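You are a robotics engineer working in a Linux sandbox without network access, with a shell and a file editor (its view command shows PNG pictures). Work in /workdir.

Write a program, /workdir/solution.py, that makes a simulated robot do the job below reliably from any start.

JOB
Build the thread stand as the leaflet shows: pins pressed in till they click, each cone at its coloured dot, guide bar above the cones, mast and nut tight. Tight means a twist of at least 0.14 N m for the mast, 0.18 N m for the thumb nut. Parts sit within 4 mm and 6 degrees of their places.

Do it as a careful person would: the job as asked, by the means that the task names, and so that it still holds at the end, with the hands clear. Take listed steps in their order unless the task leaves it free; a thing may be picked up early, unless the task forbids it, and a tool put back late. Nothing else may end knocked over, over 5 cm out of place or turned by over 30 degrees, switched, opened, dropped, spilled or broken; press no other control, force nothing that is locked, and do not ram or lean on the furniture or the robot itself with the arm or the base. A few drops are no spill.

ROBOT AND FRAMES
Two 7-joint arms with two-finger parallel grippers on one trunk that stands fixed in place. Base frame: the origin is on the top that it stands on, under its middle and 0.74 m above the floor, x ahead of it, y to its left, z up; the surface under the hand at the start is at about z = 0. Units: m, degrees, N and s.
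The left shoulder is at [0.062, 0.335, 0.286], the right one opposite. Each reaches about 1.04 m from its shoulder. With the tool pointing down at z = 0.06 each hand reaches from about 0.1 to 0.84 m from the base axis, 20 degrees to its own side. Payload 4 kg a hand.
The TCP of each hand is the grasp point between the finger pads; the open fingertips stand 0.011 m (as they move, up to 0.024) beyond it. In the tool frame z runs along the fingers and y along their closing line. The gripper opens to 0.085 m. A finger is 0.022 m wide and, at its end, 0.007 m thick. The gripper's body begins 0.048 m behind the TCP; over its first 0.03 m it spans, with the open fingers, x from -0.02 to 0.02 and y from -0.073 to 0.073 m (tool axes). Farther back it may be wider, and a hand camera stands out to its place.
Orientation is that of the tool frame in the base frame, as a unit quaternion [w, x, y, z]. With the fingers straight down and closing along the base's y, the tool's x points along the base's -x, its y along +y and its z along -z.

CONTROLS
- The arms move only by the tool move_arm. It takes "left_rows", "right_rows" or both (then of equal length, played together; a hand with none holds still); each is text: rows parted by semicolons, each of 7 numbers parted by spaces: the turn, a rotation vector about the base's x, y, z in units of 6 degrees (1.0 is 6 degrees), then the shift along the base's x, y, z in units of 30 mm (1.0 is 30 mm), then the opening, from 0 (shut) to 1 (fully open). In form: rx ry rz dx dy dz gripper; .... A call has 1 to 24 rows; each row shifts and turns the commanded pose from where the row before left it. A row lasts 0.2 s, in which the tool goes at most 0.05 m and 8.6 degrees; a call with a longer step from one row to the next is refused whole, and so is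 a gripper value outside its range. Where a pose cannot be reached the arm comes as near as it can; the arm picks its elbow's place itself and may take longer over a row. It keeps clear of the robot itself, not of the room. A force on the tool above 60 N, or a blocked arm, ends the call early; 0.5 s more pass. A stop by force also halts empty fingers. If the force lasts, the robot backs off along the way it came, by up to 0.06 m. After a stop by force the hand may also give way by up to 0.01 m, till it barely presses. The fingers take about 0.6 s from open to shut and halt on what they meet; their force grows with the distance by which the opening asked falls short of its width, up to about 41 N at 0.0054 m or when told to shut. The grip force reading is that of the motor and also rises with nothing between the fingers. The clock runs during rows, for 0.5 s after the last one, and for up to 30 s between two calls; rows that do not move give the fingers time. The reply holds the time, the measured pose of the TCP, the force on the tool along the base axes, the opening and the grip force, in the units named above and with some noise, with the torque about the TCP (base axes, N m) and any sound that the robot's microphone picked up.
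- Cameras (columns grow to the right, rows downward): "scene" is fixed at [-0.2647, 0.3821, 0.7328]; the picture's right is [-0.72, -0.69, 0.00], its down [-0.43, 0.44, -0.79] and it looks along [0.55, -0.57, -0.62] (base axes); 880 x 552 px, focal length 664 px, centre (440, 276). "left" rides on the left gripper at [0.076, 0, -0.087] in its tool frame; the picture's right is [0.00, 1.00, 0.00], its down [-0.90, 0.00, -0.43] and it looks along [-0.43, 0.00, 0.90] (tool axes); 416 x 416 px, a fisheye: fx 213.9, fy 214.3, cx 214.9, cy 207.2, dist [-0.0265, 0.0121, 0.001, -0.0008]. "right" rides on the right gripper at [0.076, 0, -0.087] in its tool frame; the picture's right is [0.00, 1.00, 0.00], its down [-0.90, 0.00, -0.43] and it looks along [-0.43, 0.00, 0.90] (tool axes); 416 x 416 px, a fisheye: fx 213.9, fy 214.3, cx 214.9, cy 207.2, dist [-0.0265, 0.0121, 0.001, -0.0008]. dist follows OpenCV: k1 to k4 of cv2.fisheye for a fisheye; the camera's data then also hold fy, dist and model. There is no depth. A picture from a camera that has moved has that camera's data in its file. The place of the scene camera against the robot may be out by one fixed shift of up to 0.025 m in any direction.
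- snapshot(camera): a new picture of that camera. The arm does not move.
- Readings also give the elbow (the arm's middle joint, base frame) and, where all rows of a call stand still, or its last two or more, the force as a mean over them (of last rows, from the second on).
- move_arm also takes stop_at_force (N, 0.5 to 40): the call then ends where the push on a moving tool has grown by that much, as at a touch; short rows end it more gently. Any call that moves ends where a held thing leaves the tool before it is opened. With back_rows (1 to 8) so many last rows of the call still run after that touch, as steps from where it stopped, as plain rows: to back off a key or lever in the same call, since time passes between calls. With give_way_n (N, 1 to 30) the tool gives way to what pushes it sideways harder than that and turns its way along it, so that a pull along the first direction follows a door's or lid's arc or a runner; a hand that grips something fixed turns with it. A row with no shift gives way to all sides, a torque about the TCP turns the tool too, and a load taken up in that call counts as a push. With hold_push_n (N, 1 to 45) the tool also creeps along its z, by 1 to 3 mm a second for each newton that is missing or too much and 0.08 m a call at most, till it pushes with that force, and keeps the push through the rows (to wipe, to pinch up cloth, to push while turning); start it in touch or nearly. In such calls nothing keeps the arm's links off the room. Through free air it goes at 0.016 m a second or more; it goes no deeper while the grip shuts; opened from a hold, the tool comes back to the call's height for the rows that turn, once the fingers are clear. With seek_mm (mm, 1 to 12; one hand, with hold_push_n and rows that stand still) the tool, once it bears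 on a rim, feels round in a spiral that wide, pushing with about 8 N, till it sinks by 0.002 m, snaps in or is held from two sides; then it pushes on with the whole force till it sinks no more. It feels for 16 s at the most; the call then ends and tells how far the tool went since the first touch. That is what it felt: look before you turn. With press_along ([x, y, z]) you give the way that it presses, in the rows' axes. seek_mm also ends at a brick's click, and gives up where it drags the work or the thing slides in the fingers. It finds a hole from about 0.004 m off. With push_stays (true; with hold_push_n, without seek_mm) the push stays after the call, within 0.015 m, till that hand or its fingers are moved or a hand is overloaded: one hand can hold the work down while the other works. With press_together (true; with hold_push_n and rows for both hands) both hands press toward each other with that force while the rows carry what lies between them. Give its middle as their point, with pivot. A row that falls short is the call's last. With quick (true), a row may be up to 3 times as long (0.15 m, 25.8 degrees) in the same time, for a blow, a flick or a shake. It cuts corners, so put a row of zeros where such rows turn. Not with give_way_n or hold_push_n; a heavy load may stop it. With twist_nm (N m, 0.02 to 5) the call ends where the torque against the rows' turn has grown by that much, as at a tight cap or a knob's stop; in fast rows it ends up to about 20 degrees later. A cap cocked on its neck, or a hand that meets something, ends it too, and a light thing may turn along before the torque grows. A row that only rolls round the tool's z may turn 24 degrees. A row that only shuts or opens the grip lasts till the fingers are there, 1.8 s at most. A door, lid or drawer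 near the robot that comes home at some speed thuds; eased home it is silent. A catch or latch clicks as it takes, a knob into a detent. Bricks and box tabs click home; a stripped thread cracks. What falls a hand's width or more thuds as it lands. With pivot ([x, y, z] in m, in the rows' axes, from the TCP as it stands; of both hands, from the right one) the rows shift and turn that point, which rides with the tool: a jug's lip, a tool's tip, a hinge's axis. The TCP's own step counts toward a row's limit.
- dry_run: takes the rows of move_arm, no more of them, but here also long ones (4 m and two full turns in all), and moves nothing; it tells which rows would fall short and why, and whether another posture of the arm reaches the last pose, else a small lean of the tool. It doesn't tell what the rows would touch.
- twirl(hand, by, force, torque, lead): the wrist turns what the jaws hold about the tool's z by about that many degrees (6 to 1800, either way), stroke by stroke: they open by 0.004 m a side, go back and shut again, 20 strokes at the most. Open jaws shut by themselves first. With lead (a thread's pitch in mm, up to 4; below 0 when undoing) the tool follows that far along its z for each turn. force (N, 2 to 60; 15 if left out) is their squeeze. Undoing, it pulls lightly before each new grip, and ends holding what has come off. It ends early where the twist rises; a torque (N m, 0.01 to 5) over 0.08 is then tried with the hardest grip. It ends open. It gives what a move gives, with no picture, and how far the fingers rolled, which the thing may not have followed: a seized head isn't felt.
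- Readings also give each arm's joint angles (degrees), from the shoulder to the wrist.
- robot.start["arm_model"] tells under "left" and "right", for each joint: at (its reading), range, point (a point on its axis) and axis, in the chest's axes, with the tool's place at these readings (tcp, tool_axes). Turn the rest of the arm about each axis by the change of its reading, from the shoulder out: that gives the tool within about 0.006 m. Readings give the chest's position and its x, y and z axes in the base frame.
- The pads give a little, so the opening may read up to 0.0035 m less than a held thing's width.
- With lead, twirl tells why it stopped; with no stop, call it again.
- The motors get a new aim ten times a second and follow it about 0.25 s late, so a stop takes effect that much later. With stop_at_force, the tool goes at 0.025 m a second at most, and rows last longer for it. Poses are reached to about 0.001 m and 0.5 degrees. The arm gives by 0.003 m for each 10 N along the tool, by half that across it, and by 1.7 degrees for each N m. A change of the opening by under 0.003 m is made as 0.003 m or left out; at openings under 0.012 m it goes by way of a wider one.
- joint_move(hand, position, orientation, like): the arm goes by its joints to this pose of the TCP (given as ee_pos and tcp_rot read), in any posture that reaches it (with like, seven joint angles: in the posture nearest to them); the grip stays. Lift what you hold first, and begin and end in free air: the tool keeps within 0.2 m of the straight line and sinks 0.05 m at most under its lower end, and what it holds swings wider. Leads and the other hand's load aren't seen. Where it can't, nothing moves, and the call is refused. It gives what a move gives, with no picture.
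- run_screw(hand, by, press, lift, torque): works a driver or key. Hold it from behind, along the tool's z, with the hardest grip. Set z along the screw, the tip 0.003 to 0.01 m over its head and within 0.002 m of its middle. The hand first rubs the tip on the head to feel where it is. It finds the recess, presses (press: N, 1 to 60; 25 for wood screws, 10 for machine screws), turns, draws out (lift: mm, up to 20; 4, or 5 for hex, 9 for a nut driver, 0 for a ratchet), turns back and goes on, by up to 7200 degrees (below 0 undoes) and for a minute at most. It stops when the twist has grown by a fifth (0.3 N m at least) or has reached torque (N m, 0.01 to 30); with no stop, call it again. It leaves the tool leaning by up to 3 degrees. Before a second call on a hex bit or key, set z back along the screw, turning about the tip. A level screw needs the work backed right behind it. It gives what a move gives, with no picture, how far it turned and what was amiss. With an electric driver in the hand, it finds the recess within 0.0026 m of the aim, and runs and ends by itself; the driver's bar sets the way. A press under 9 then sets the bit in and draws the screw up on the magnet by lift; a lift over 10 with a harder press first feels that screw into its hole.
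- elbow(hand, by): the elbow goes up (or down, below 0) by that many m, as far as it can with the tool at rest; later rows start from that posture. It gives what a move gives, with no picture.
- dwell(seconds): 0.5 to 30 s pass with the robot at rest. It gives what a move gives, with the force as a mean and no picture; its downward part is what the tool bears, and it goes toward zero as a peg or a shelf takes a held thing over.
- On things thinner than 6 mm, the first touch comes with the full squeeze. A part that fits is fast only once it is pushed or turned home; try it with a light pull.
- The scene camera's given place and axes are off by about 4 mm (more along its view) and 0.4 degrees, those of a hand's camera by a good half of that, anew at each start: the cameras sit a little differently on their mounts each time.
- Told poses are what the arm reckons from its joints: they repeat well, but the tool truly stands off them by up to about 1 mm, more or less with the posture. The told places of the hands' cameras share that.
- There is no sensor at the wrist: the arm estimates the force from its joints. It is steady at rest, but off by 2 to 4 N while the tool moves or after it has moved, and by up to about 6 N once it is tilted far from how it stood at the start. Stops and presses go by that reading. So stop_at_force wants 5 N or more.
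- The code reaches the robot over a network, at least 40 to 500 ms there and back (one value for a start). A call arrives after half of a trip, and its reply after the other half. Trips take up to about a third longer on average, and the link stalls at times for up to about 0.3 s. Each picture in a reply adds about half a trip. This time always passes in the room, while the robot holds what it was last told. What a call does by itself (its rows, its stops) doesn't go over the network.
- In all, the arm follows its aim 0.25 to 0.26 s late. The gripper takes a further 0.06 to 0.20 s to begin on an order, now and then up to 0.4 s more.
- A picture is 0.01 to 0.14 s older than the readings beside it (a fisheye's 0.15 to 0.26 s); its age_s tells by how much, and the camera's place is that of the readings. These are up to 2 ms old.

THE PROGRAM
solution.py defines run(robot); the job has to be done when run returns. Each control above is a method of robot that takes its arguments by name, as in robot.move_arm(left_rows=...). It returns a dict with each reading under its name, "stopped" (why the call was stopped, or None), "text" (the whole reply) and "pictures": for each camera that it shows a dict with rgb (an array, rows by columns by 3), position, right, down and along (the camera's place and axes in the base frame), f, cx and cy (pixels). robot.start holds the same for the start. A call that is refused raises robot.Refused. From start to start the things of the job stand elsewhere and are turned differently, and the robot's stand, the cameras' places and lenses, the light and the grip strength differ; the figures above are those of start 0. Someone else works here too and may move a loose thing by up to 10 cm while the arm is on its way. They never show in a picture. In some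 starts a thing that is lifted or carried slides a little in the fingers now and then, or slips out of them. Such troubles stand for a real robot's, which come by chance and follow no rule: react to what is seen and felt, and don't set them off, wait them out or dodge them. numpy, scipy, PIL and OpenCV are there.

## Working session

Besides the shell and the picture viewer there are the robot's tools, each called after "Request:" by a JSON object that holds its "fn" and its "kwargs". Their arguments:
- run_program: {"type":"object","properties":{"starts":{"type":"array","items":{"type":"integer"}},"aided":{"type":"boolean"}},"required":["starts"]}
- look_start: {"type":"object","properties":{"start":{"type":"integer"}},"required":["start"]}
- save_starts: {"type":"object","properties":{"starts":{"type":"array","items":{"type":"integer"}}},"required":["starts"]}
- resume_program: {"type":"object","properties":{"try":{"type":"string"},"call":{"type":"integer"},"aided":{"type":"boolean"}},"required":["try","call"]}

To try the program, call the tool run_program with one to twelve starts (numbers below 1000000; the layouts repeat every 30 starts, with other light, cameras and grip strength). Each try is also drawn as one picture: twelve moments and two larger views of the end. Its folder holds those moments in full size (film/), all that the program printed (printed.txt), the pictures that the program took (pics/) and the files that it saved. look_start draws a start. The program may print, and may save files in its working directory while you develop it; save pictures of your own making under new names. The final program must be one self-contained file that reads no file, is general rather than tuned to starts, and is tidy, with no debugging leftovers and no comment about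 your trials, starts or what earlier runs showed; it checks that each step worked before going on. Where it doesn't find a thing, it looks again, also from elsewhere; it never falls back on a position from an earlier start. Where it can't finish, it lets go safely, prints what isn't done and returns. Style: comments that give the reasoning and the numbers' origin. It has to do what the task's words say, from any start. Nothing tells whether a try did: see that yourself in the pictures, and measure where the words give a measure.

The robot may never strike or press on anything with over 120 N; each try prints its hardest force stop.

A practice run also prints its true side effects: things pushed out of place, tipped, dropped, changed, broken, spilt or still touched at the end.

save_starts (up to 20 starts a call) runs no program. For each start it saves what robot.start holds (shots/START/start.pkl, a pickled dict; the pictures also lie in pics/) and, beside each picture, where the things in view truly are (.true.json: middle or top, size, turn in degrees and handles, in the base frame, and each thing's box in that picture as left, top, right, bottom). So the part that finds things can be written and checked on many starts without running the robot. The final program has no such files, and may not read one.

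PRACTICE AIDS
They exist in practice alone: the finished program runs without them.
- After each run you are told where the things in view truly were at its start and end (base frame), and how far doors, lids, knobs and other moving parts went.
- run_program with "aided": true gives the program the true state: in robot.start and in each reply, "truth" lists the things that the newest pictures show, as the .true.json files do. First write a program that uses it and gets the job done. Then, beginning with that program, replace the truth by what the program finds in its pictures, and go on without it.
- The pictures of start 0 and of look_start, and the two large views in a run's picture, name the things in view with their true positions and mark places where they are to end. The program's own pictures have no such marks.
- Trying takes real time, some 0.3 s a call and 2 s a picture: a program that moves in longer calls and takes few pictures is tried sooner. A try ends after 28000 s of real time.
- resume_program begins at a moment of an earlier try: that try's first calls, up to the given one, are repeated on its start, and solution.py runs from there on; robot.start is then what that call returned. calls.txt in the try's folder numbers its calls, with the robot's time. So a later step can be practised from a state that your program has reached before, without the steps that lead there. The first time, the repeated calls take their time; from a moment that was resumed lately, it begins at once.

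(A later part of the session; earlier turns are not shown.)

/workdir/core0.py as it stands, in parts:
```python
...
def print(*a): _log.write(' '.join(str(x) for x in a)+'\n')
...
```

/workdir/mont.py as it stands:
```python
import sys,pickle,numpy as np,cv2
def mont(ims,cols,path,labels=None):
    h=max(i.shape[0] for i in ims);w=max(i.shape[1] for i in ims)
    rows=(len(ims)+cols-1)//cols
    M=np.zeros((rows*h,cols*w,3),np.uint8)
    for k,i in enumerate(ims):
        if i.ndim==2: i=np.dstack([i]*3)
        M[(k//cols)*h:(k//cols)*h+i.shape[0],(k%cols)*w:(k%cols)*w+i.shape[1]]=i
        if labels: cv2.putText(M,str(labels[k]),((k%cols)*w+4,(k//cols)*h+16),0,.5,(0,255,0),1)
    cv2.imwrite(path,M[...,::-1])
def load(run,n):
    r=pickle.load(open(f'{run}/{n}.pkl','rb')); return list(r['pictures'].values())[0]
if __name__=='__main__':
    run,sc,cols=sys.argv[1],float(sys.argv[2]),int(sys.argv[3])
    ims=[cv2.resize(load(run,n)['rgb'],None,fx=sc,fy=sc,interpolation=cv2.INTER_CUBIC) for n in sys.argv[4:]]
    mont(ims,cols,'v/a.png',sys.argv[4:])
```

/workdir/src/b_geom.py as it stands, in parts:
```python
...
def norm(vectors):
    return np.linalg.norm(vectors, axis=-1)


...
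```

View /workdir/v/lay.png

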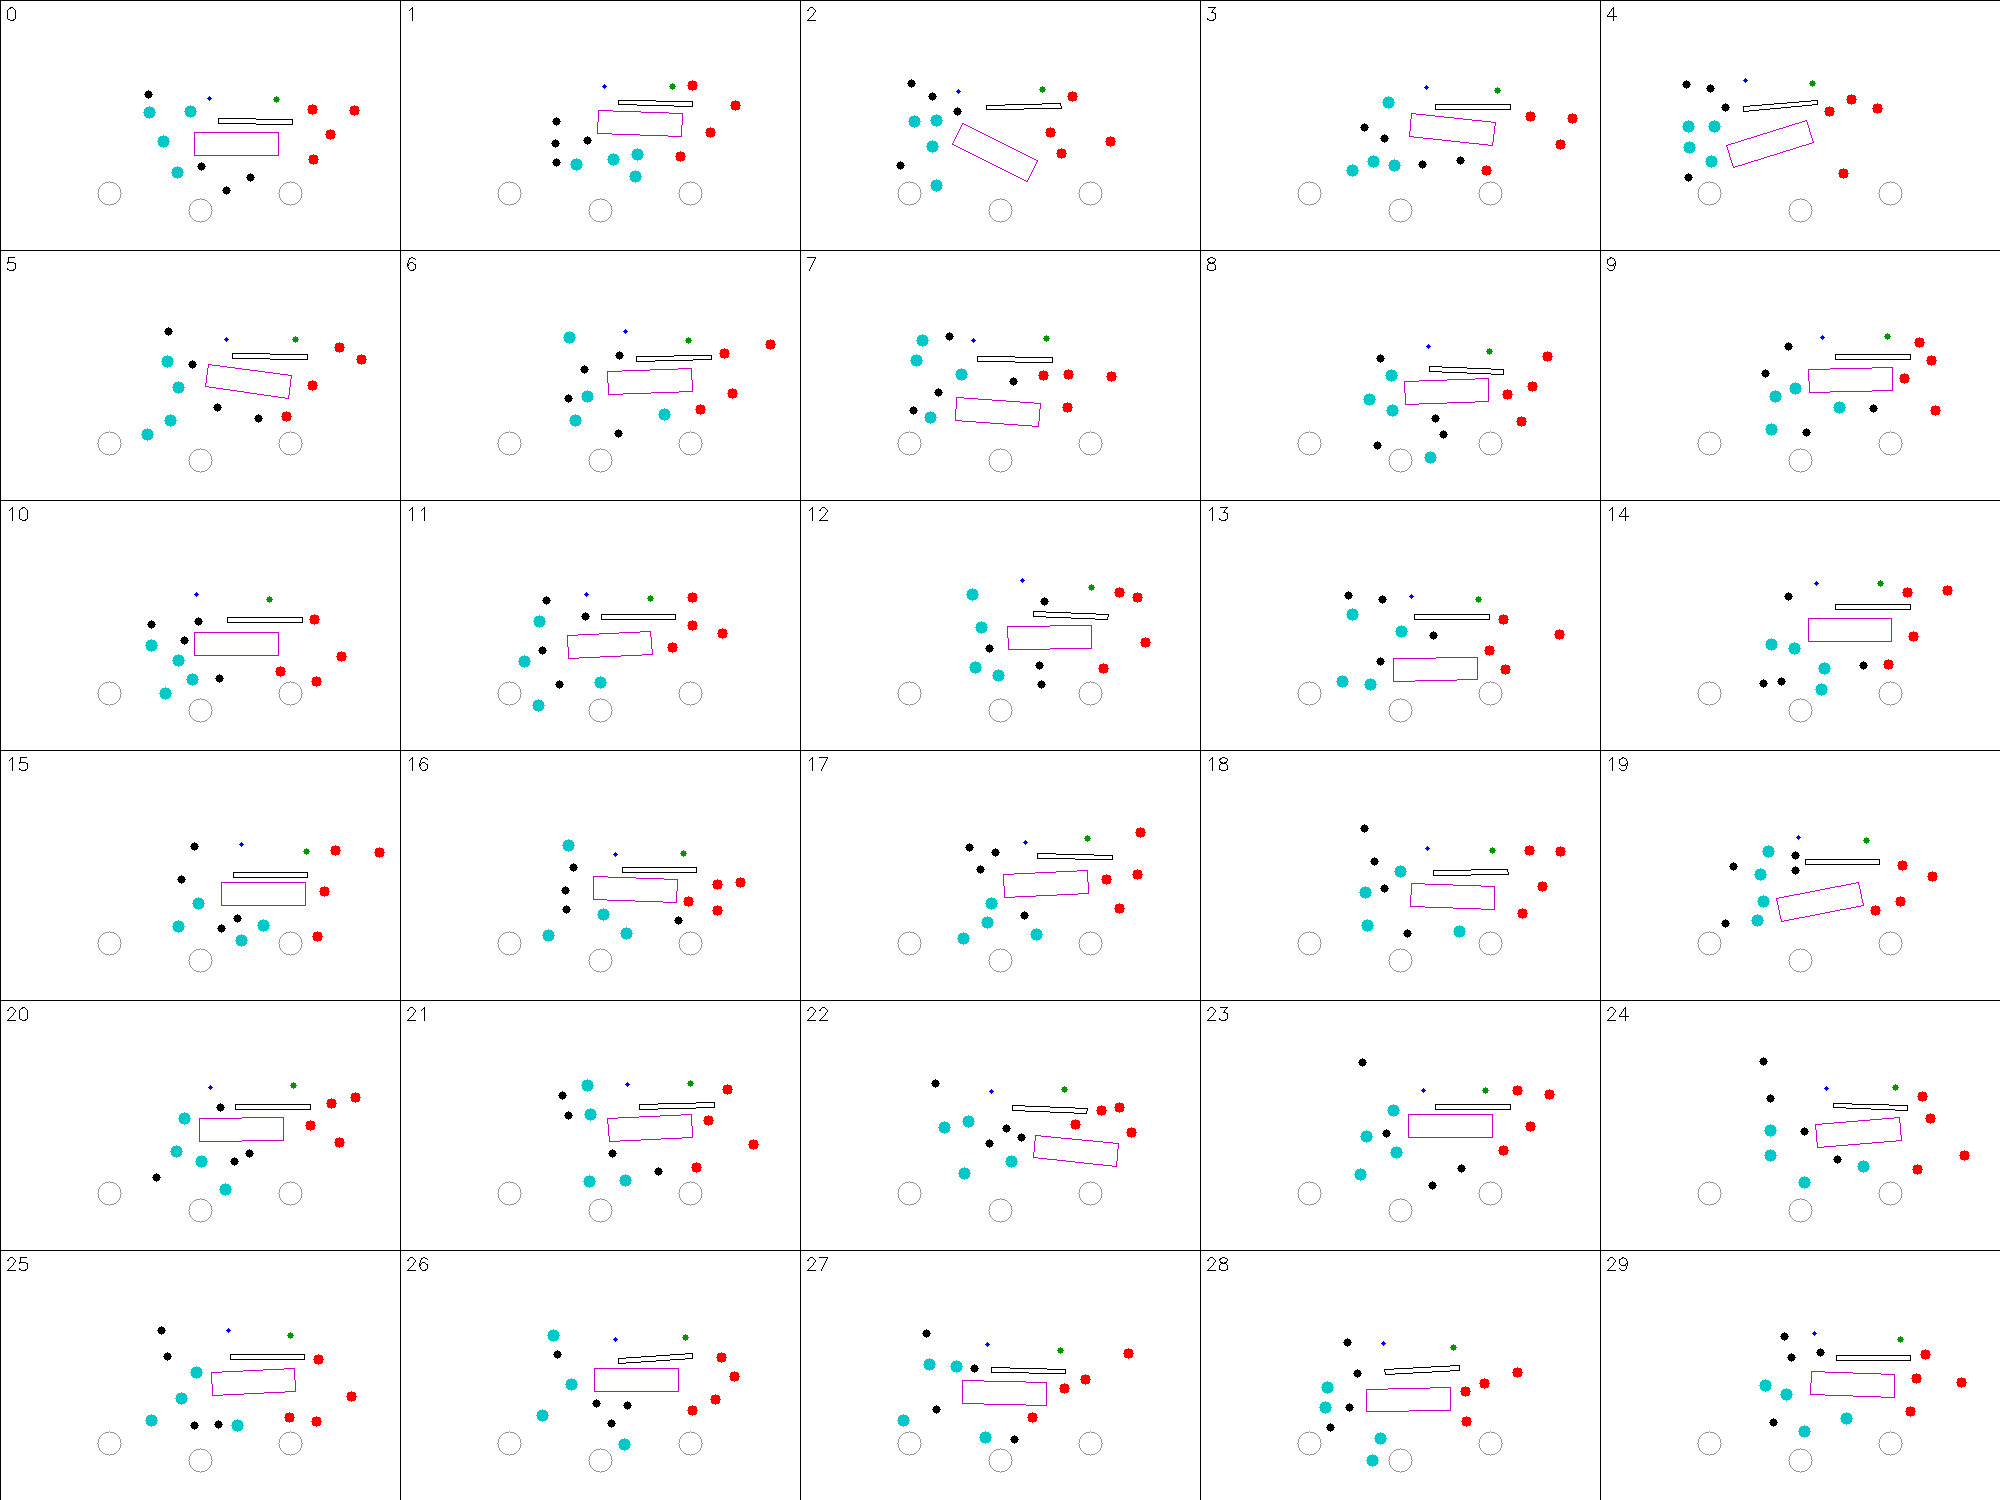

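```bash
cd /workdir; python3 dv.py runs/012_start1 1.2 4 0 1 2 3 12 13 14 15
```

```text
(no output)
```

View /workdir/v/a.png

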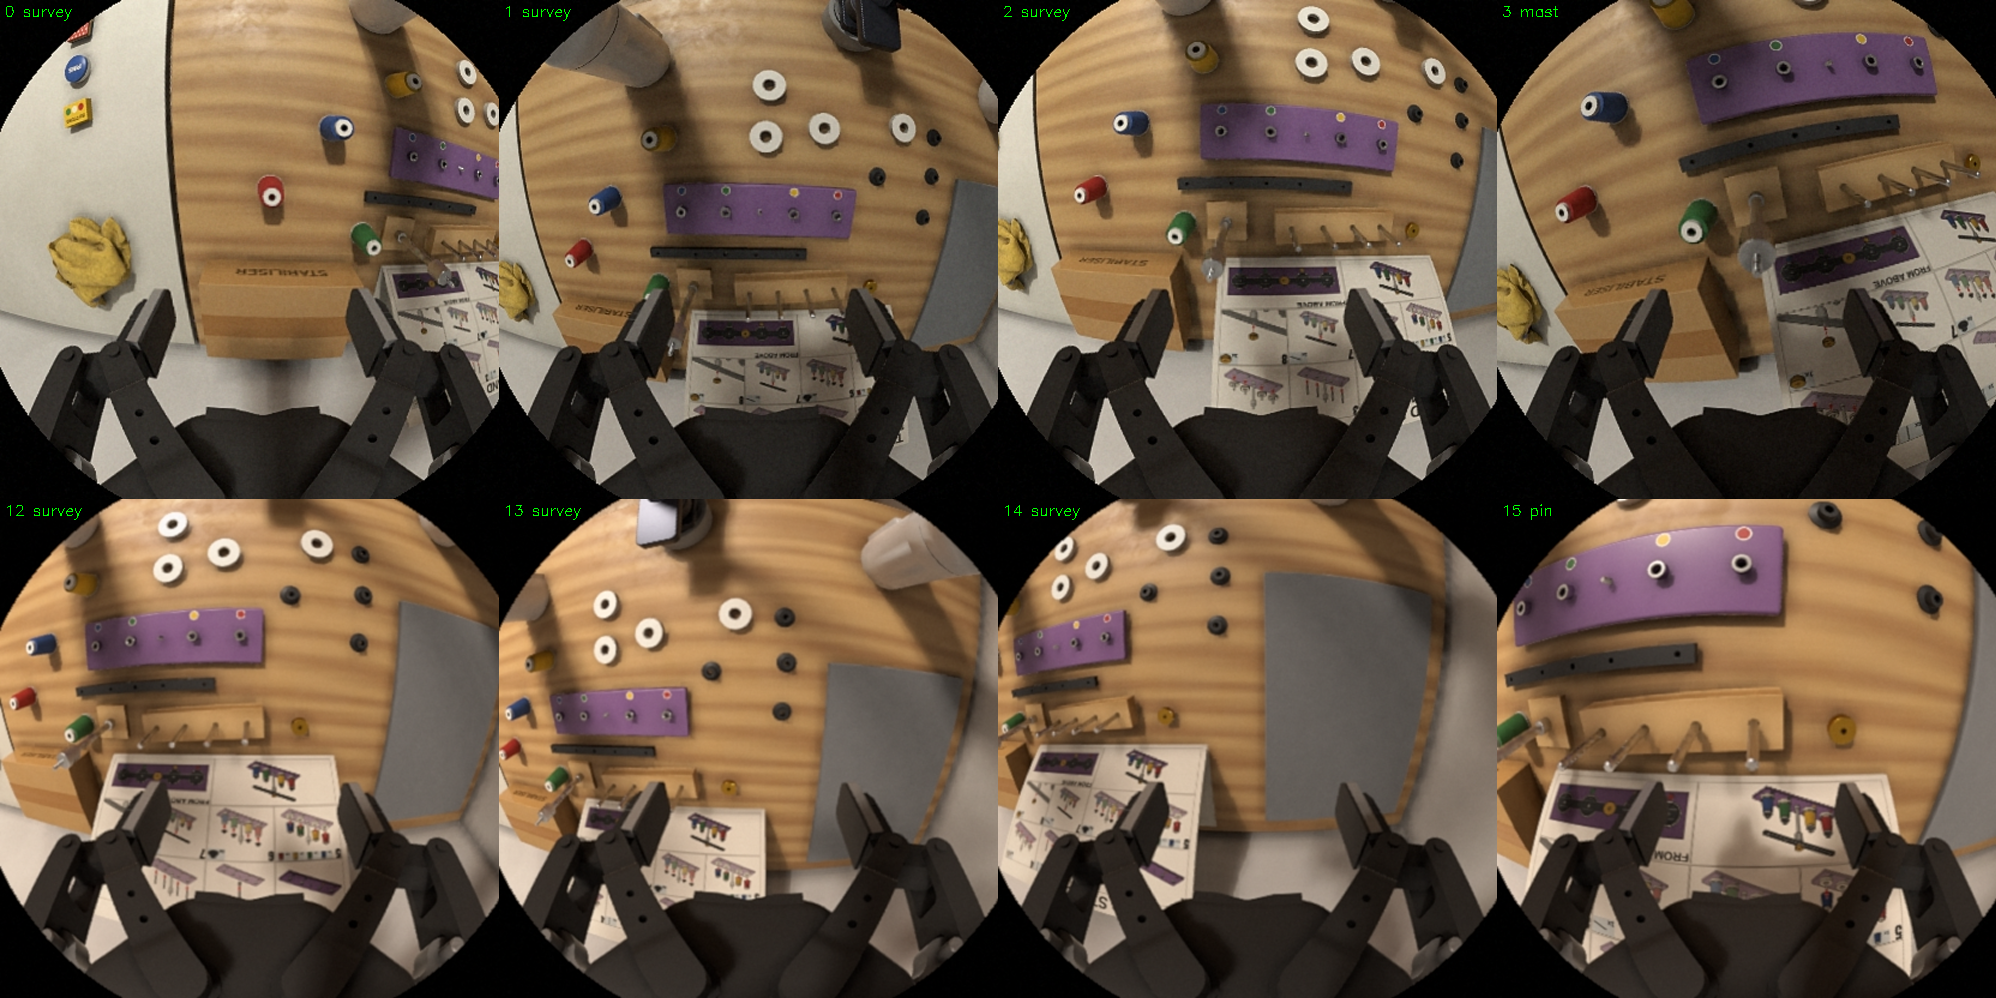

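```bash
cd /workdir; grep -h "twirl" runs/0*/log.txt | cut -c1-520 | head -30
```

```text
twirl {'by': 360, 'force': 15, 'lead': 1.0, 'torque': 0.2} 36.6 | t 82.8 [0.2442, -0.135, 0.162] [-0.001, -0.001, 1.0, 0.001] F [-1.2, -2.0, 0.6] T [0.46, -0.26, -0.01] w 0.0361 0.0 J [113.0, 37.1, 99.7, 131.6, -41.9, 63.1, -168.8] stop None ['fingers rolled: 360.0', 'strokes: 3']
twirl {'by': 1800, 'force': 15, 'lead': 1.0, 'torque': 0.2} 73.8 | t 175.5 [0.2455, -0.1347, 0.1585] [-0.001, 0.986, 0.168, -0.006] F [-0.6, -0.1, 1.4] T [-0.02, -0.06, -0.18] w 0.0361 0.0 J [83.0, 9.6, 42.8, 130.7, -10.1, 43.3, -13.8] stop None ['fingers rolled: 700.0', 'strokes: 5']
twirl {'by': 120, 'force': 15, 'lead': 1.0, 'torque': 0.2} 8.9 | t 194.3 [0.2445, -0.1361, 0.1581] [-0.007, -0.639, 0.769, 0.002] F [-0.8, -1.5, 0.3] T [0.2, -0.18, -0.1] w 0.0361 0.0 J [77.8, 9.0, 36.5, 130.7, -8.4, 43.1, -136.0] stop None ['fingers rolled: 120.0', 'strokes: 2'] ['left_mean force[1.36, 0.48, -0.05]', 'right_mean force[-0.86, -1.24, 0.61]']
twirl {'by': 720, 'force': 15, 'lead': 1.0, 'torque': 0.2} 43.2 | t 236.1 [0.2453, -0.1346, 0.1575] [0.003, 0.854, 0.52, -0.013] F [-0.3, -3.4, 0.6] T [0.62, -0.11, 0.0] w 0.0361 0.0 J [76.4, 9.8, 34.8, 129.9, -8.1, 43.8, 26.7] stop the twist at the wrist rose to the torque asked for ['fingers rolled: 351.0', 'strokes: 5', 'stopped: the twist at the wrist rose to the torque asked for'] []
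twirl {'by': 720, 'force': 15, 'lead': 1.0, 'torque': 0.2} 9.1 | t 248.8 [0.2452, -0.1345, 0.1576] [0.005, 0.865, 0.502, -0.011] F [0.0, -2.1, 0.5] T [0.38, -0.07, -0.04] w 0.0361 0.0 J [76.1, 9.7, 34.1, 129.9, -7.5, 43.7, 23.4] stop the twist at the wrist rose to the torque asked for ['fingers rolled: 2.0', 'strokes: 2', 'stopped: the twist at the wrist rose to the torque asked for'] []
twirl {'by': 720, 'force': 15, 'lead': 1.0, 'torque': 0.2} 9.5 | t 261.5 [0.2451, -0.1344, 0.1576] [0.006, 0.881, 0.472, -0.011] F [-1.4, -2.3, -0.2] T [0.39, -0.33, 0.04] w 0.0363 0.1 J [75.8, 9.6, 33.5, 129.9, -7.2, 43.7, 19.1] stop the twist at the wrist rose to the torque asked for ['fingers rolled: 2.0', 'strokes: 2', 'stopped: the twist at the wrist rose to the torque asked for'] []
twirl {'by': 720, 'force': 15, 'lead': 1.0, 'torque': 0.2} 8.7 | t 273.9 [0.245, -0.1346, 0.1576] [0.006, 0.884, 0.467, -0.012] F [0.3, -0.9, 1.0] T [0.22, -0.11, -0.02] w 0.0363 0.0 J [75.1, 9.6, 32.7, 129.9, -6.9, 43.7, 18.1] stop the twist at the wrist rose to the torque asked for ['fingers rolled: 0.0', 'strokes: 2', 'stopped: the twist at the wrist rose to the torque asked for'] []
twirl {'by': 720, 'force': 15, 'lead': 1.0, 'torque': 0.25} 2.8 | t 439.1 [0.2454, -0.135, 0.2128] [0.003, 0.707, -0.707, -0.004] F [0.2, 1.1, 0.7] T [0.0, -0.08, 0.05] w 0.0 33.1 J [66.2, 30.6, -2.6, 83.0, 0.9, 66.6, 21.2] stop the jaws are shut, and hold nothing ['fingers rolled: 0.0', 'strokes: 0', 'stopped: the jaws are shut, and hold nothing'] []
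twirl {'by': 720, 'force': 15, 'lead': 1.0, 'torque': 0.25} 3.2 | t 442.8 [0.2454, -0.135, 0.2128] [0.003, 0.707, -0.707, -0.004] F [0.2, 1.1, 0.7] T [0.01, -0.09, 0.06] w 0.0 33.0 J [66.2, 30.6, -2.6, 83.0, 0.9, 66.6, 21.2] stop the jaws are shut, and hold nothing ['fingers rolled: 0.0', 'strokes: 0', 'stopped: the jaws are shut, and hold nothing'] []
twirl {'by': 720, 'force': 15, 'lead': 1.0, 'torque': 0.25} 2.7 | t 446.3 [0.2454, -0.135, 0.2128] [0.003, 0.707, -0.707, -0.004] F [0.1, 1.0, 0.7] T [0.01, -0.11, 0.05] w 0.0 32.6 J [66.2, 30.6, -2.6, 83.0, 0.9, 66.6, 21.2] stop the jaws are shut, and hold nothing ['fingers rolled: 0.0', 'strokes: 0', 'stopped: the jaws are shut, and hold nothing'] []
twirl {'by': 720, 'force': 15, 'lead': 1.0, 'torque': 0.25} 2.7 | t 449.8 [0.2454, -0.135, 0.2128] [0.003, 0.707, -0.707, -0.003] F [0.1, 1.0, 0.6] T [0.0, -0.1, 0.06] w 0.0 33.6 J [66.2, 30.6, -2.6, 83.0, 0.9, 66.6, 21.2] stop the jaws are shut, and hold nothing ['fingers rolled: 0.0', 'strokes: 0', 'stopped: the jaws are shut, and hold nothing'] []
twirl {'by': 720, 'force': 15, 'lead': 1.0, 'torque': 0.25} 2.7 | t 453.4 [0.2454, -0.135, 0.2128] [0.003, 0.707, -0.707, -0.003] F [0.2, 1.0, 0.6] T [0.01, -0.08, 0.05] w 0.0 32.7 J [66.2, 30.6, -2.6, 83.0, 0.9, 66.6, 21.2] stop the jaws are shut, and hold nothing ['fingers rolled: 0.0', 'strokes: 0', 'stopped: the jaws are shut, and hold nothing'] []
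twirl {'by': 720, 'force': 15, 'lead': 1.0, 'torque': 0.25} 2.4 | t 456.9 [0.2454, -0.135, 0.2128] [0.003, 0.707, -0.707, -0.003] F [0.2, 1.0, 0.6] T [0.01, -0.08, 0.05] w 0.0 33.2 J [66.2, 30.6, -2.6, 83.0, 0.9, 66.6, 21.2] stop the jaws are shut, and hold nothing ['fingers rolled: 0.0', 'strokes: 0', 'stopped: the jaws are shut, and hold nothing'] []
twirl {'by': 60, 'force': 15, 'lead': 1.0, 'torque': 0.35} 2.5 | t 460.3 [0.2454, -0.1351, 0.2128] [0.003, 0.707, -0.707, -0.003] F [0.2, 1.0, 0.5] T [0.01, -0.08, 0.05] w 0.0 32.8 J [66.2, 30.6, -2.6, 83.0, 0.9, 66.6, 21.2] stop the jaws are shut, and hold nothing ['fingers rolled: 0.0', 'strokes: 0', 'stopped: the jaws are shut, and hold nothing'] []
twirl {'by': 60, 'force': 15, 'lead': 1.0, 'torque': 0.5} 2.7 | t 462.6 [0.2454, -0.1351, 0.2128] [0.003, 0.707, -0.707, -0.003] F [0.2, 1.0, 0.6] T [0.0, -0.09, 0.03] w 0.0 32.7 J [66.2, 30.6, -2.6, 83.0, 0.9, 66.6, 21.2] stop the jaws are shut, and hold nothing ['fingers rolled: 0.0', 'strokes: 0', 'stopped: the jaws are shut, and hold nothing'] []
twirl {'by': 60, 'force': 15, 'lead': 1.0, 'torque': 1.0} 2.6 | t 464.9 [0.2454, -0.1351, 0.2128] [0.003, 0.707, -0.707, -0.003] F [0.1, 1.0, 0.6] T [-0.02, -0.09, 0.04] w 0.0 32.8 J [66.2, 30.6, -2.6, 83.0, 0.9, 66.6, 21.2] stop the jaws are shut, and hold nothing ['fingers rolled: 0.0', 'strokes: 0', 'stopped: the jaws are shut, and hold nothing'] []
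twirl {'by': 720, 'force': 15, 'lead': 1.0, 'torque': 0.25} 57.7 | t 496.9 [0.2446, -0.135, 0.2116] [0.006, 0.709, 0.705, -0.001] F [0.8, 0.2, 0.1] T [0.13, -0.07, 0.05] w 0.0391 0.1 J [35.4, 44.6, -62.7, 82.8, 40.3, 76.3, 169.9] stop None ['fingers rolled: 720.0', 'strokes: 5'] []
twirl {'by': 720, 'force': 15, 'lead': 1.0, 'torque': 0.25} 60.6 | t 556.5 [0.2448, -0.1348, 0.2102] [0.001, 0.706, 0.708, -0.009] F [1.5, 0.2, 0.5] T [0.02, 0.06, 0.01] w 0.0391 0.1 J [34.0, 45.9, -65.0, 82.9, 41.3, 76.7, 169.0] stop None ['fingers rolled: 720.0', 'strokes: 5'] []
twirl {'by': 720, 'force': 15, 'lead': 1.0, 'torque': 0.25} 75.2 | t 625.3 [0.2447, -0.1348, 0.209] [-0.004, 0.373, 0.928, -0.005] F [1.8, 1.5, -0.6] T [-0.12, -0.08, -0.03] w 0.0391 0.0 J [38.0, 41.4, -54.4, 82.7, 33.5, 73.0, 128.8] stop the twist at the wrist rose to the torque asked for ['fingers rolled: 695.0', 'strokes: 6', 'stopped: the twist at the wrist rose to the torque asked for'] []
twirl {'by': 60, 'force': 15, 'lead': 1.0, 'torque': 0.35} 13.2 | t 638.2 [0.2448, -0.1349, 0.2088] [-0.004, 0.453, 0.891, -0.003] F [1.3, -0.2, -0.3] T [0.21, 0.16, 0.05] w 0.0391 0.0 J [37.3, 42.5, -56.6, 82.4, 35.3, 74.1, 137.5] stop the twist at the wrist rose to the torque asked for ['fingers rolled: 2.0', 'strokes: 2', 'stopped: the twist at the wrist rose to the torque asked for'] []
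twirl {'by': 60, 'force': 15, 'lead': 1.0, 'torque': 0.5} 13.7 | t 649.8 [0.2448, -0.1349, 0.2086] [-0.004, 0.52, 0.854, -0.002] F [0.6, 1.0, -0.2] T [-0.14, -0.04, -0.02] w 0.0391 0.0 J [36.8, 43.4, -58.6, 82.2, 36.9, 75.1, 145.0] stop the twist at the wrist rose to the torque asked for ['fingers rolled: 1.0', 'strokes: 2', 'stopped: the twist at the wrist rose to the torque asked for'] []
twirl {'by': 60, 'force': 15, 'lead': 1.0, 'torque': 1.0} 16.9 | t 664.7 [0.245, -0.1351, 0.2087] [-0.004, 0.51, 0.86, -0.001] F [1.4, -0.2, -1.2] T [0.3, 0.11, -0.02] w 0.0396 0.2 J [37.1, 43.3, -58.0, 82.0, 36.5, 75.2, 144.0] stop None ['fingers rolled: 60.0', 'strokes: 2'] []
twirl 200 [34,34,-1,88,1,58,100] [53,35,29,90,-19,60,-84] 10.8 ['chest axes: [[1.0, 0.0, 0.0], [0.0, 1.0, 0.0], [0.0, 0.0, 1.0]]', 'fingers rolled: 200.0', 'strokes: 2']
twirl 140 [34,33,0,89,0,58,100] [46,34,18,89,-12,59,-30] 9.6 ['chest axes: [[1.0, 0.0, 0.0], [0.0, 1.0, 0.0], [0.0, 0.0, 1.0]]', 'fingers rolled: 140.0', 'strokes: 2']
twirl 300 [34,33,0,89,0,58,0] [51,34,26,90,-17,59,-106] 22.5 ['chest axes: [[1.0, 0.0, 0.0], [0.0, 1.0, 0.0], [0.0, 0.0, 1.0]]', 'fingers rolled: 300.0', 'strokes: 3']
twirl 150 [35,33,0,89,0,58,-60] [44,34,14,89,-9,58,-82] 18.4 ['chest axes: [[1.0, 0.0, 0.0], [0.0, 1.0, 0.0], [0.0, 0.0, 1.0]]', 'fingers rolled: 150.0', 'strokes: 3']
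```

```bash
cd /workdir; python3 - <<'E'
import json,numpy as np
c=json.load(open('start0/pics/000_scene.json')); print({k:v for k,v in c.items() if k!='things'})
P=np.array(c['position']);A=np.array([c['right'],c['down'],c['along']]).T
ray=lambda u,v:A@np.array([(u-c['cx'])/c['f'],(v-c['cy'])/c['f'],1])
def onz(u,v,z=0): r=ray(u,v); return P+r*(z-P[2])/r[2]
bl=onz(187,367); br=onz(396,248); print(bl,br)
e=(br-bl)/np.linalg.norm(br-bl)
r=ray(329,90); t=((br-P)@e)/(r@e); tr=P+t*r; print(tr, tr-br, np.linalg.norm(tr-br))
# box
f=onz(512,178); print('box front right bottom',f)
r=ray(512,152); t=np.linalg.norm((f-P)[:2])/np.linalg.norm(r[:2]); print(P+t*r); h=(P+t*r)[2]
for uv in [(363,167),(458,127),(415,200)]: print(onz(*uv,h))
E
cat > /tmp/c.py <<'E'
import cv2
im=cv2.imread('/workdir/shots/0/pics/000_scene.png'); print(im.shape)
cv2.imwrite('/workdir/v/a.png',cv2.resize(im[70:390,90:560],None,fx=3,fy=3,interpolation=cv2.INTER_CUBIC))
E
python3 /tmp/c.py
```

```text
{'position': [-0.2647, 0.3821, 0.7328], 'right': [-0.7196, -0.6943, 0.0], 'down': [-0.4283, 0.4439, -0.7871], 'along': [0.5465, -0.5665, -0.6168], 'f': 663.6, 'cx': 440.0, 'cy': 276.0, 'age_s': 0.052}
[ 5.05897389e-01  1.38496031e-01 -1.11022302e-16] [ 0.50413267 -0.29495463  0.        ]
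[ 0.66311396 -0.29560189  0.26567802] [ 0.1589813  -0.00064727  0.26567802] 0.30961311890525556
box front right bottom [ 0.51364879 -0.65348142  0.        ]
[ 0.51702269 -0.65093695  0.06329687]
[ 0.69708803 -0.38536931  0.06329687]
[ 0.68333018 -0.66003275  0.06329687]
[ 0.52684875 -0.36943073  0.06329687]
(552, 880, 3)
```

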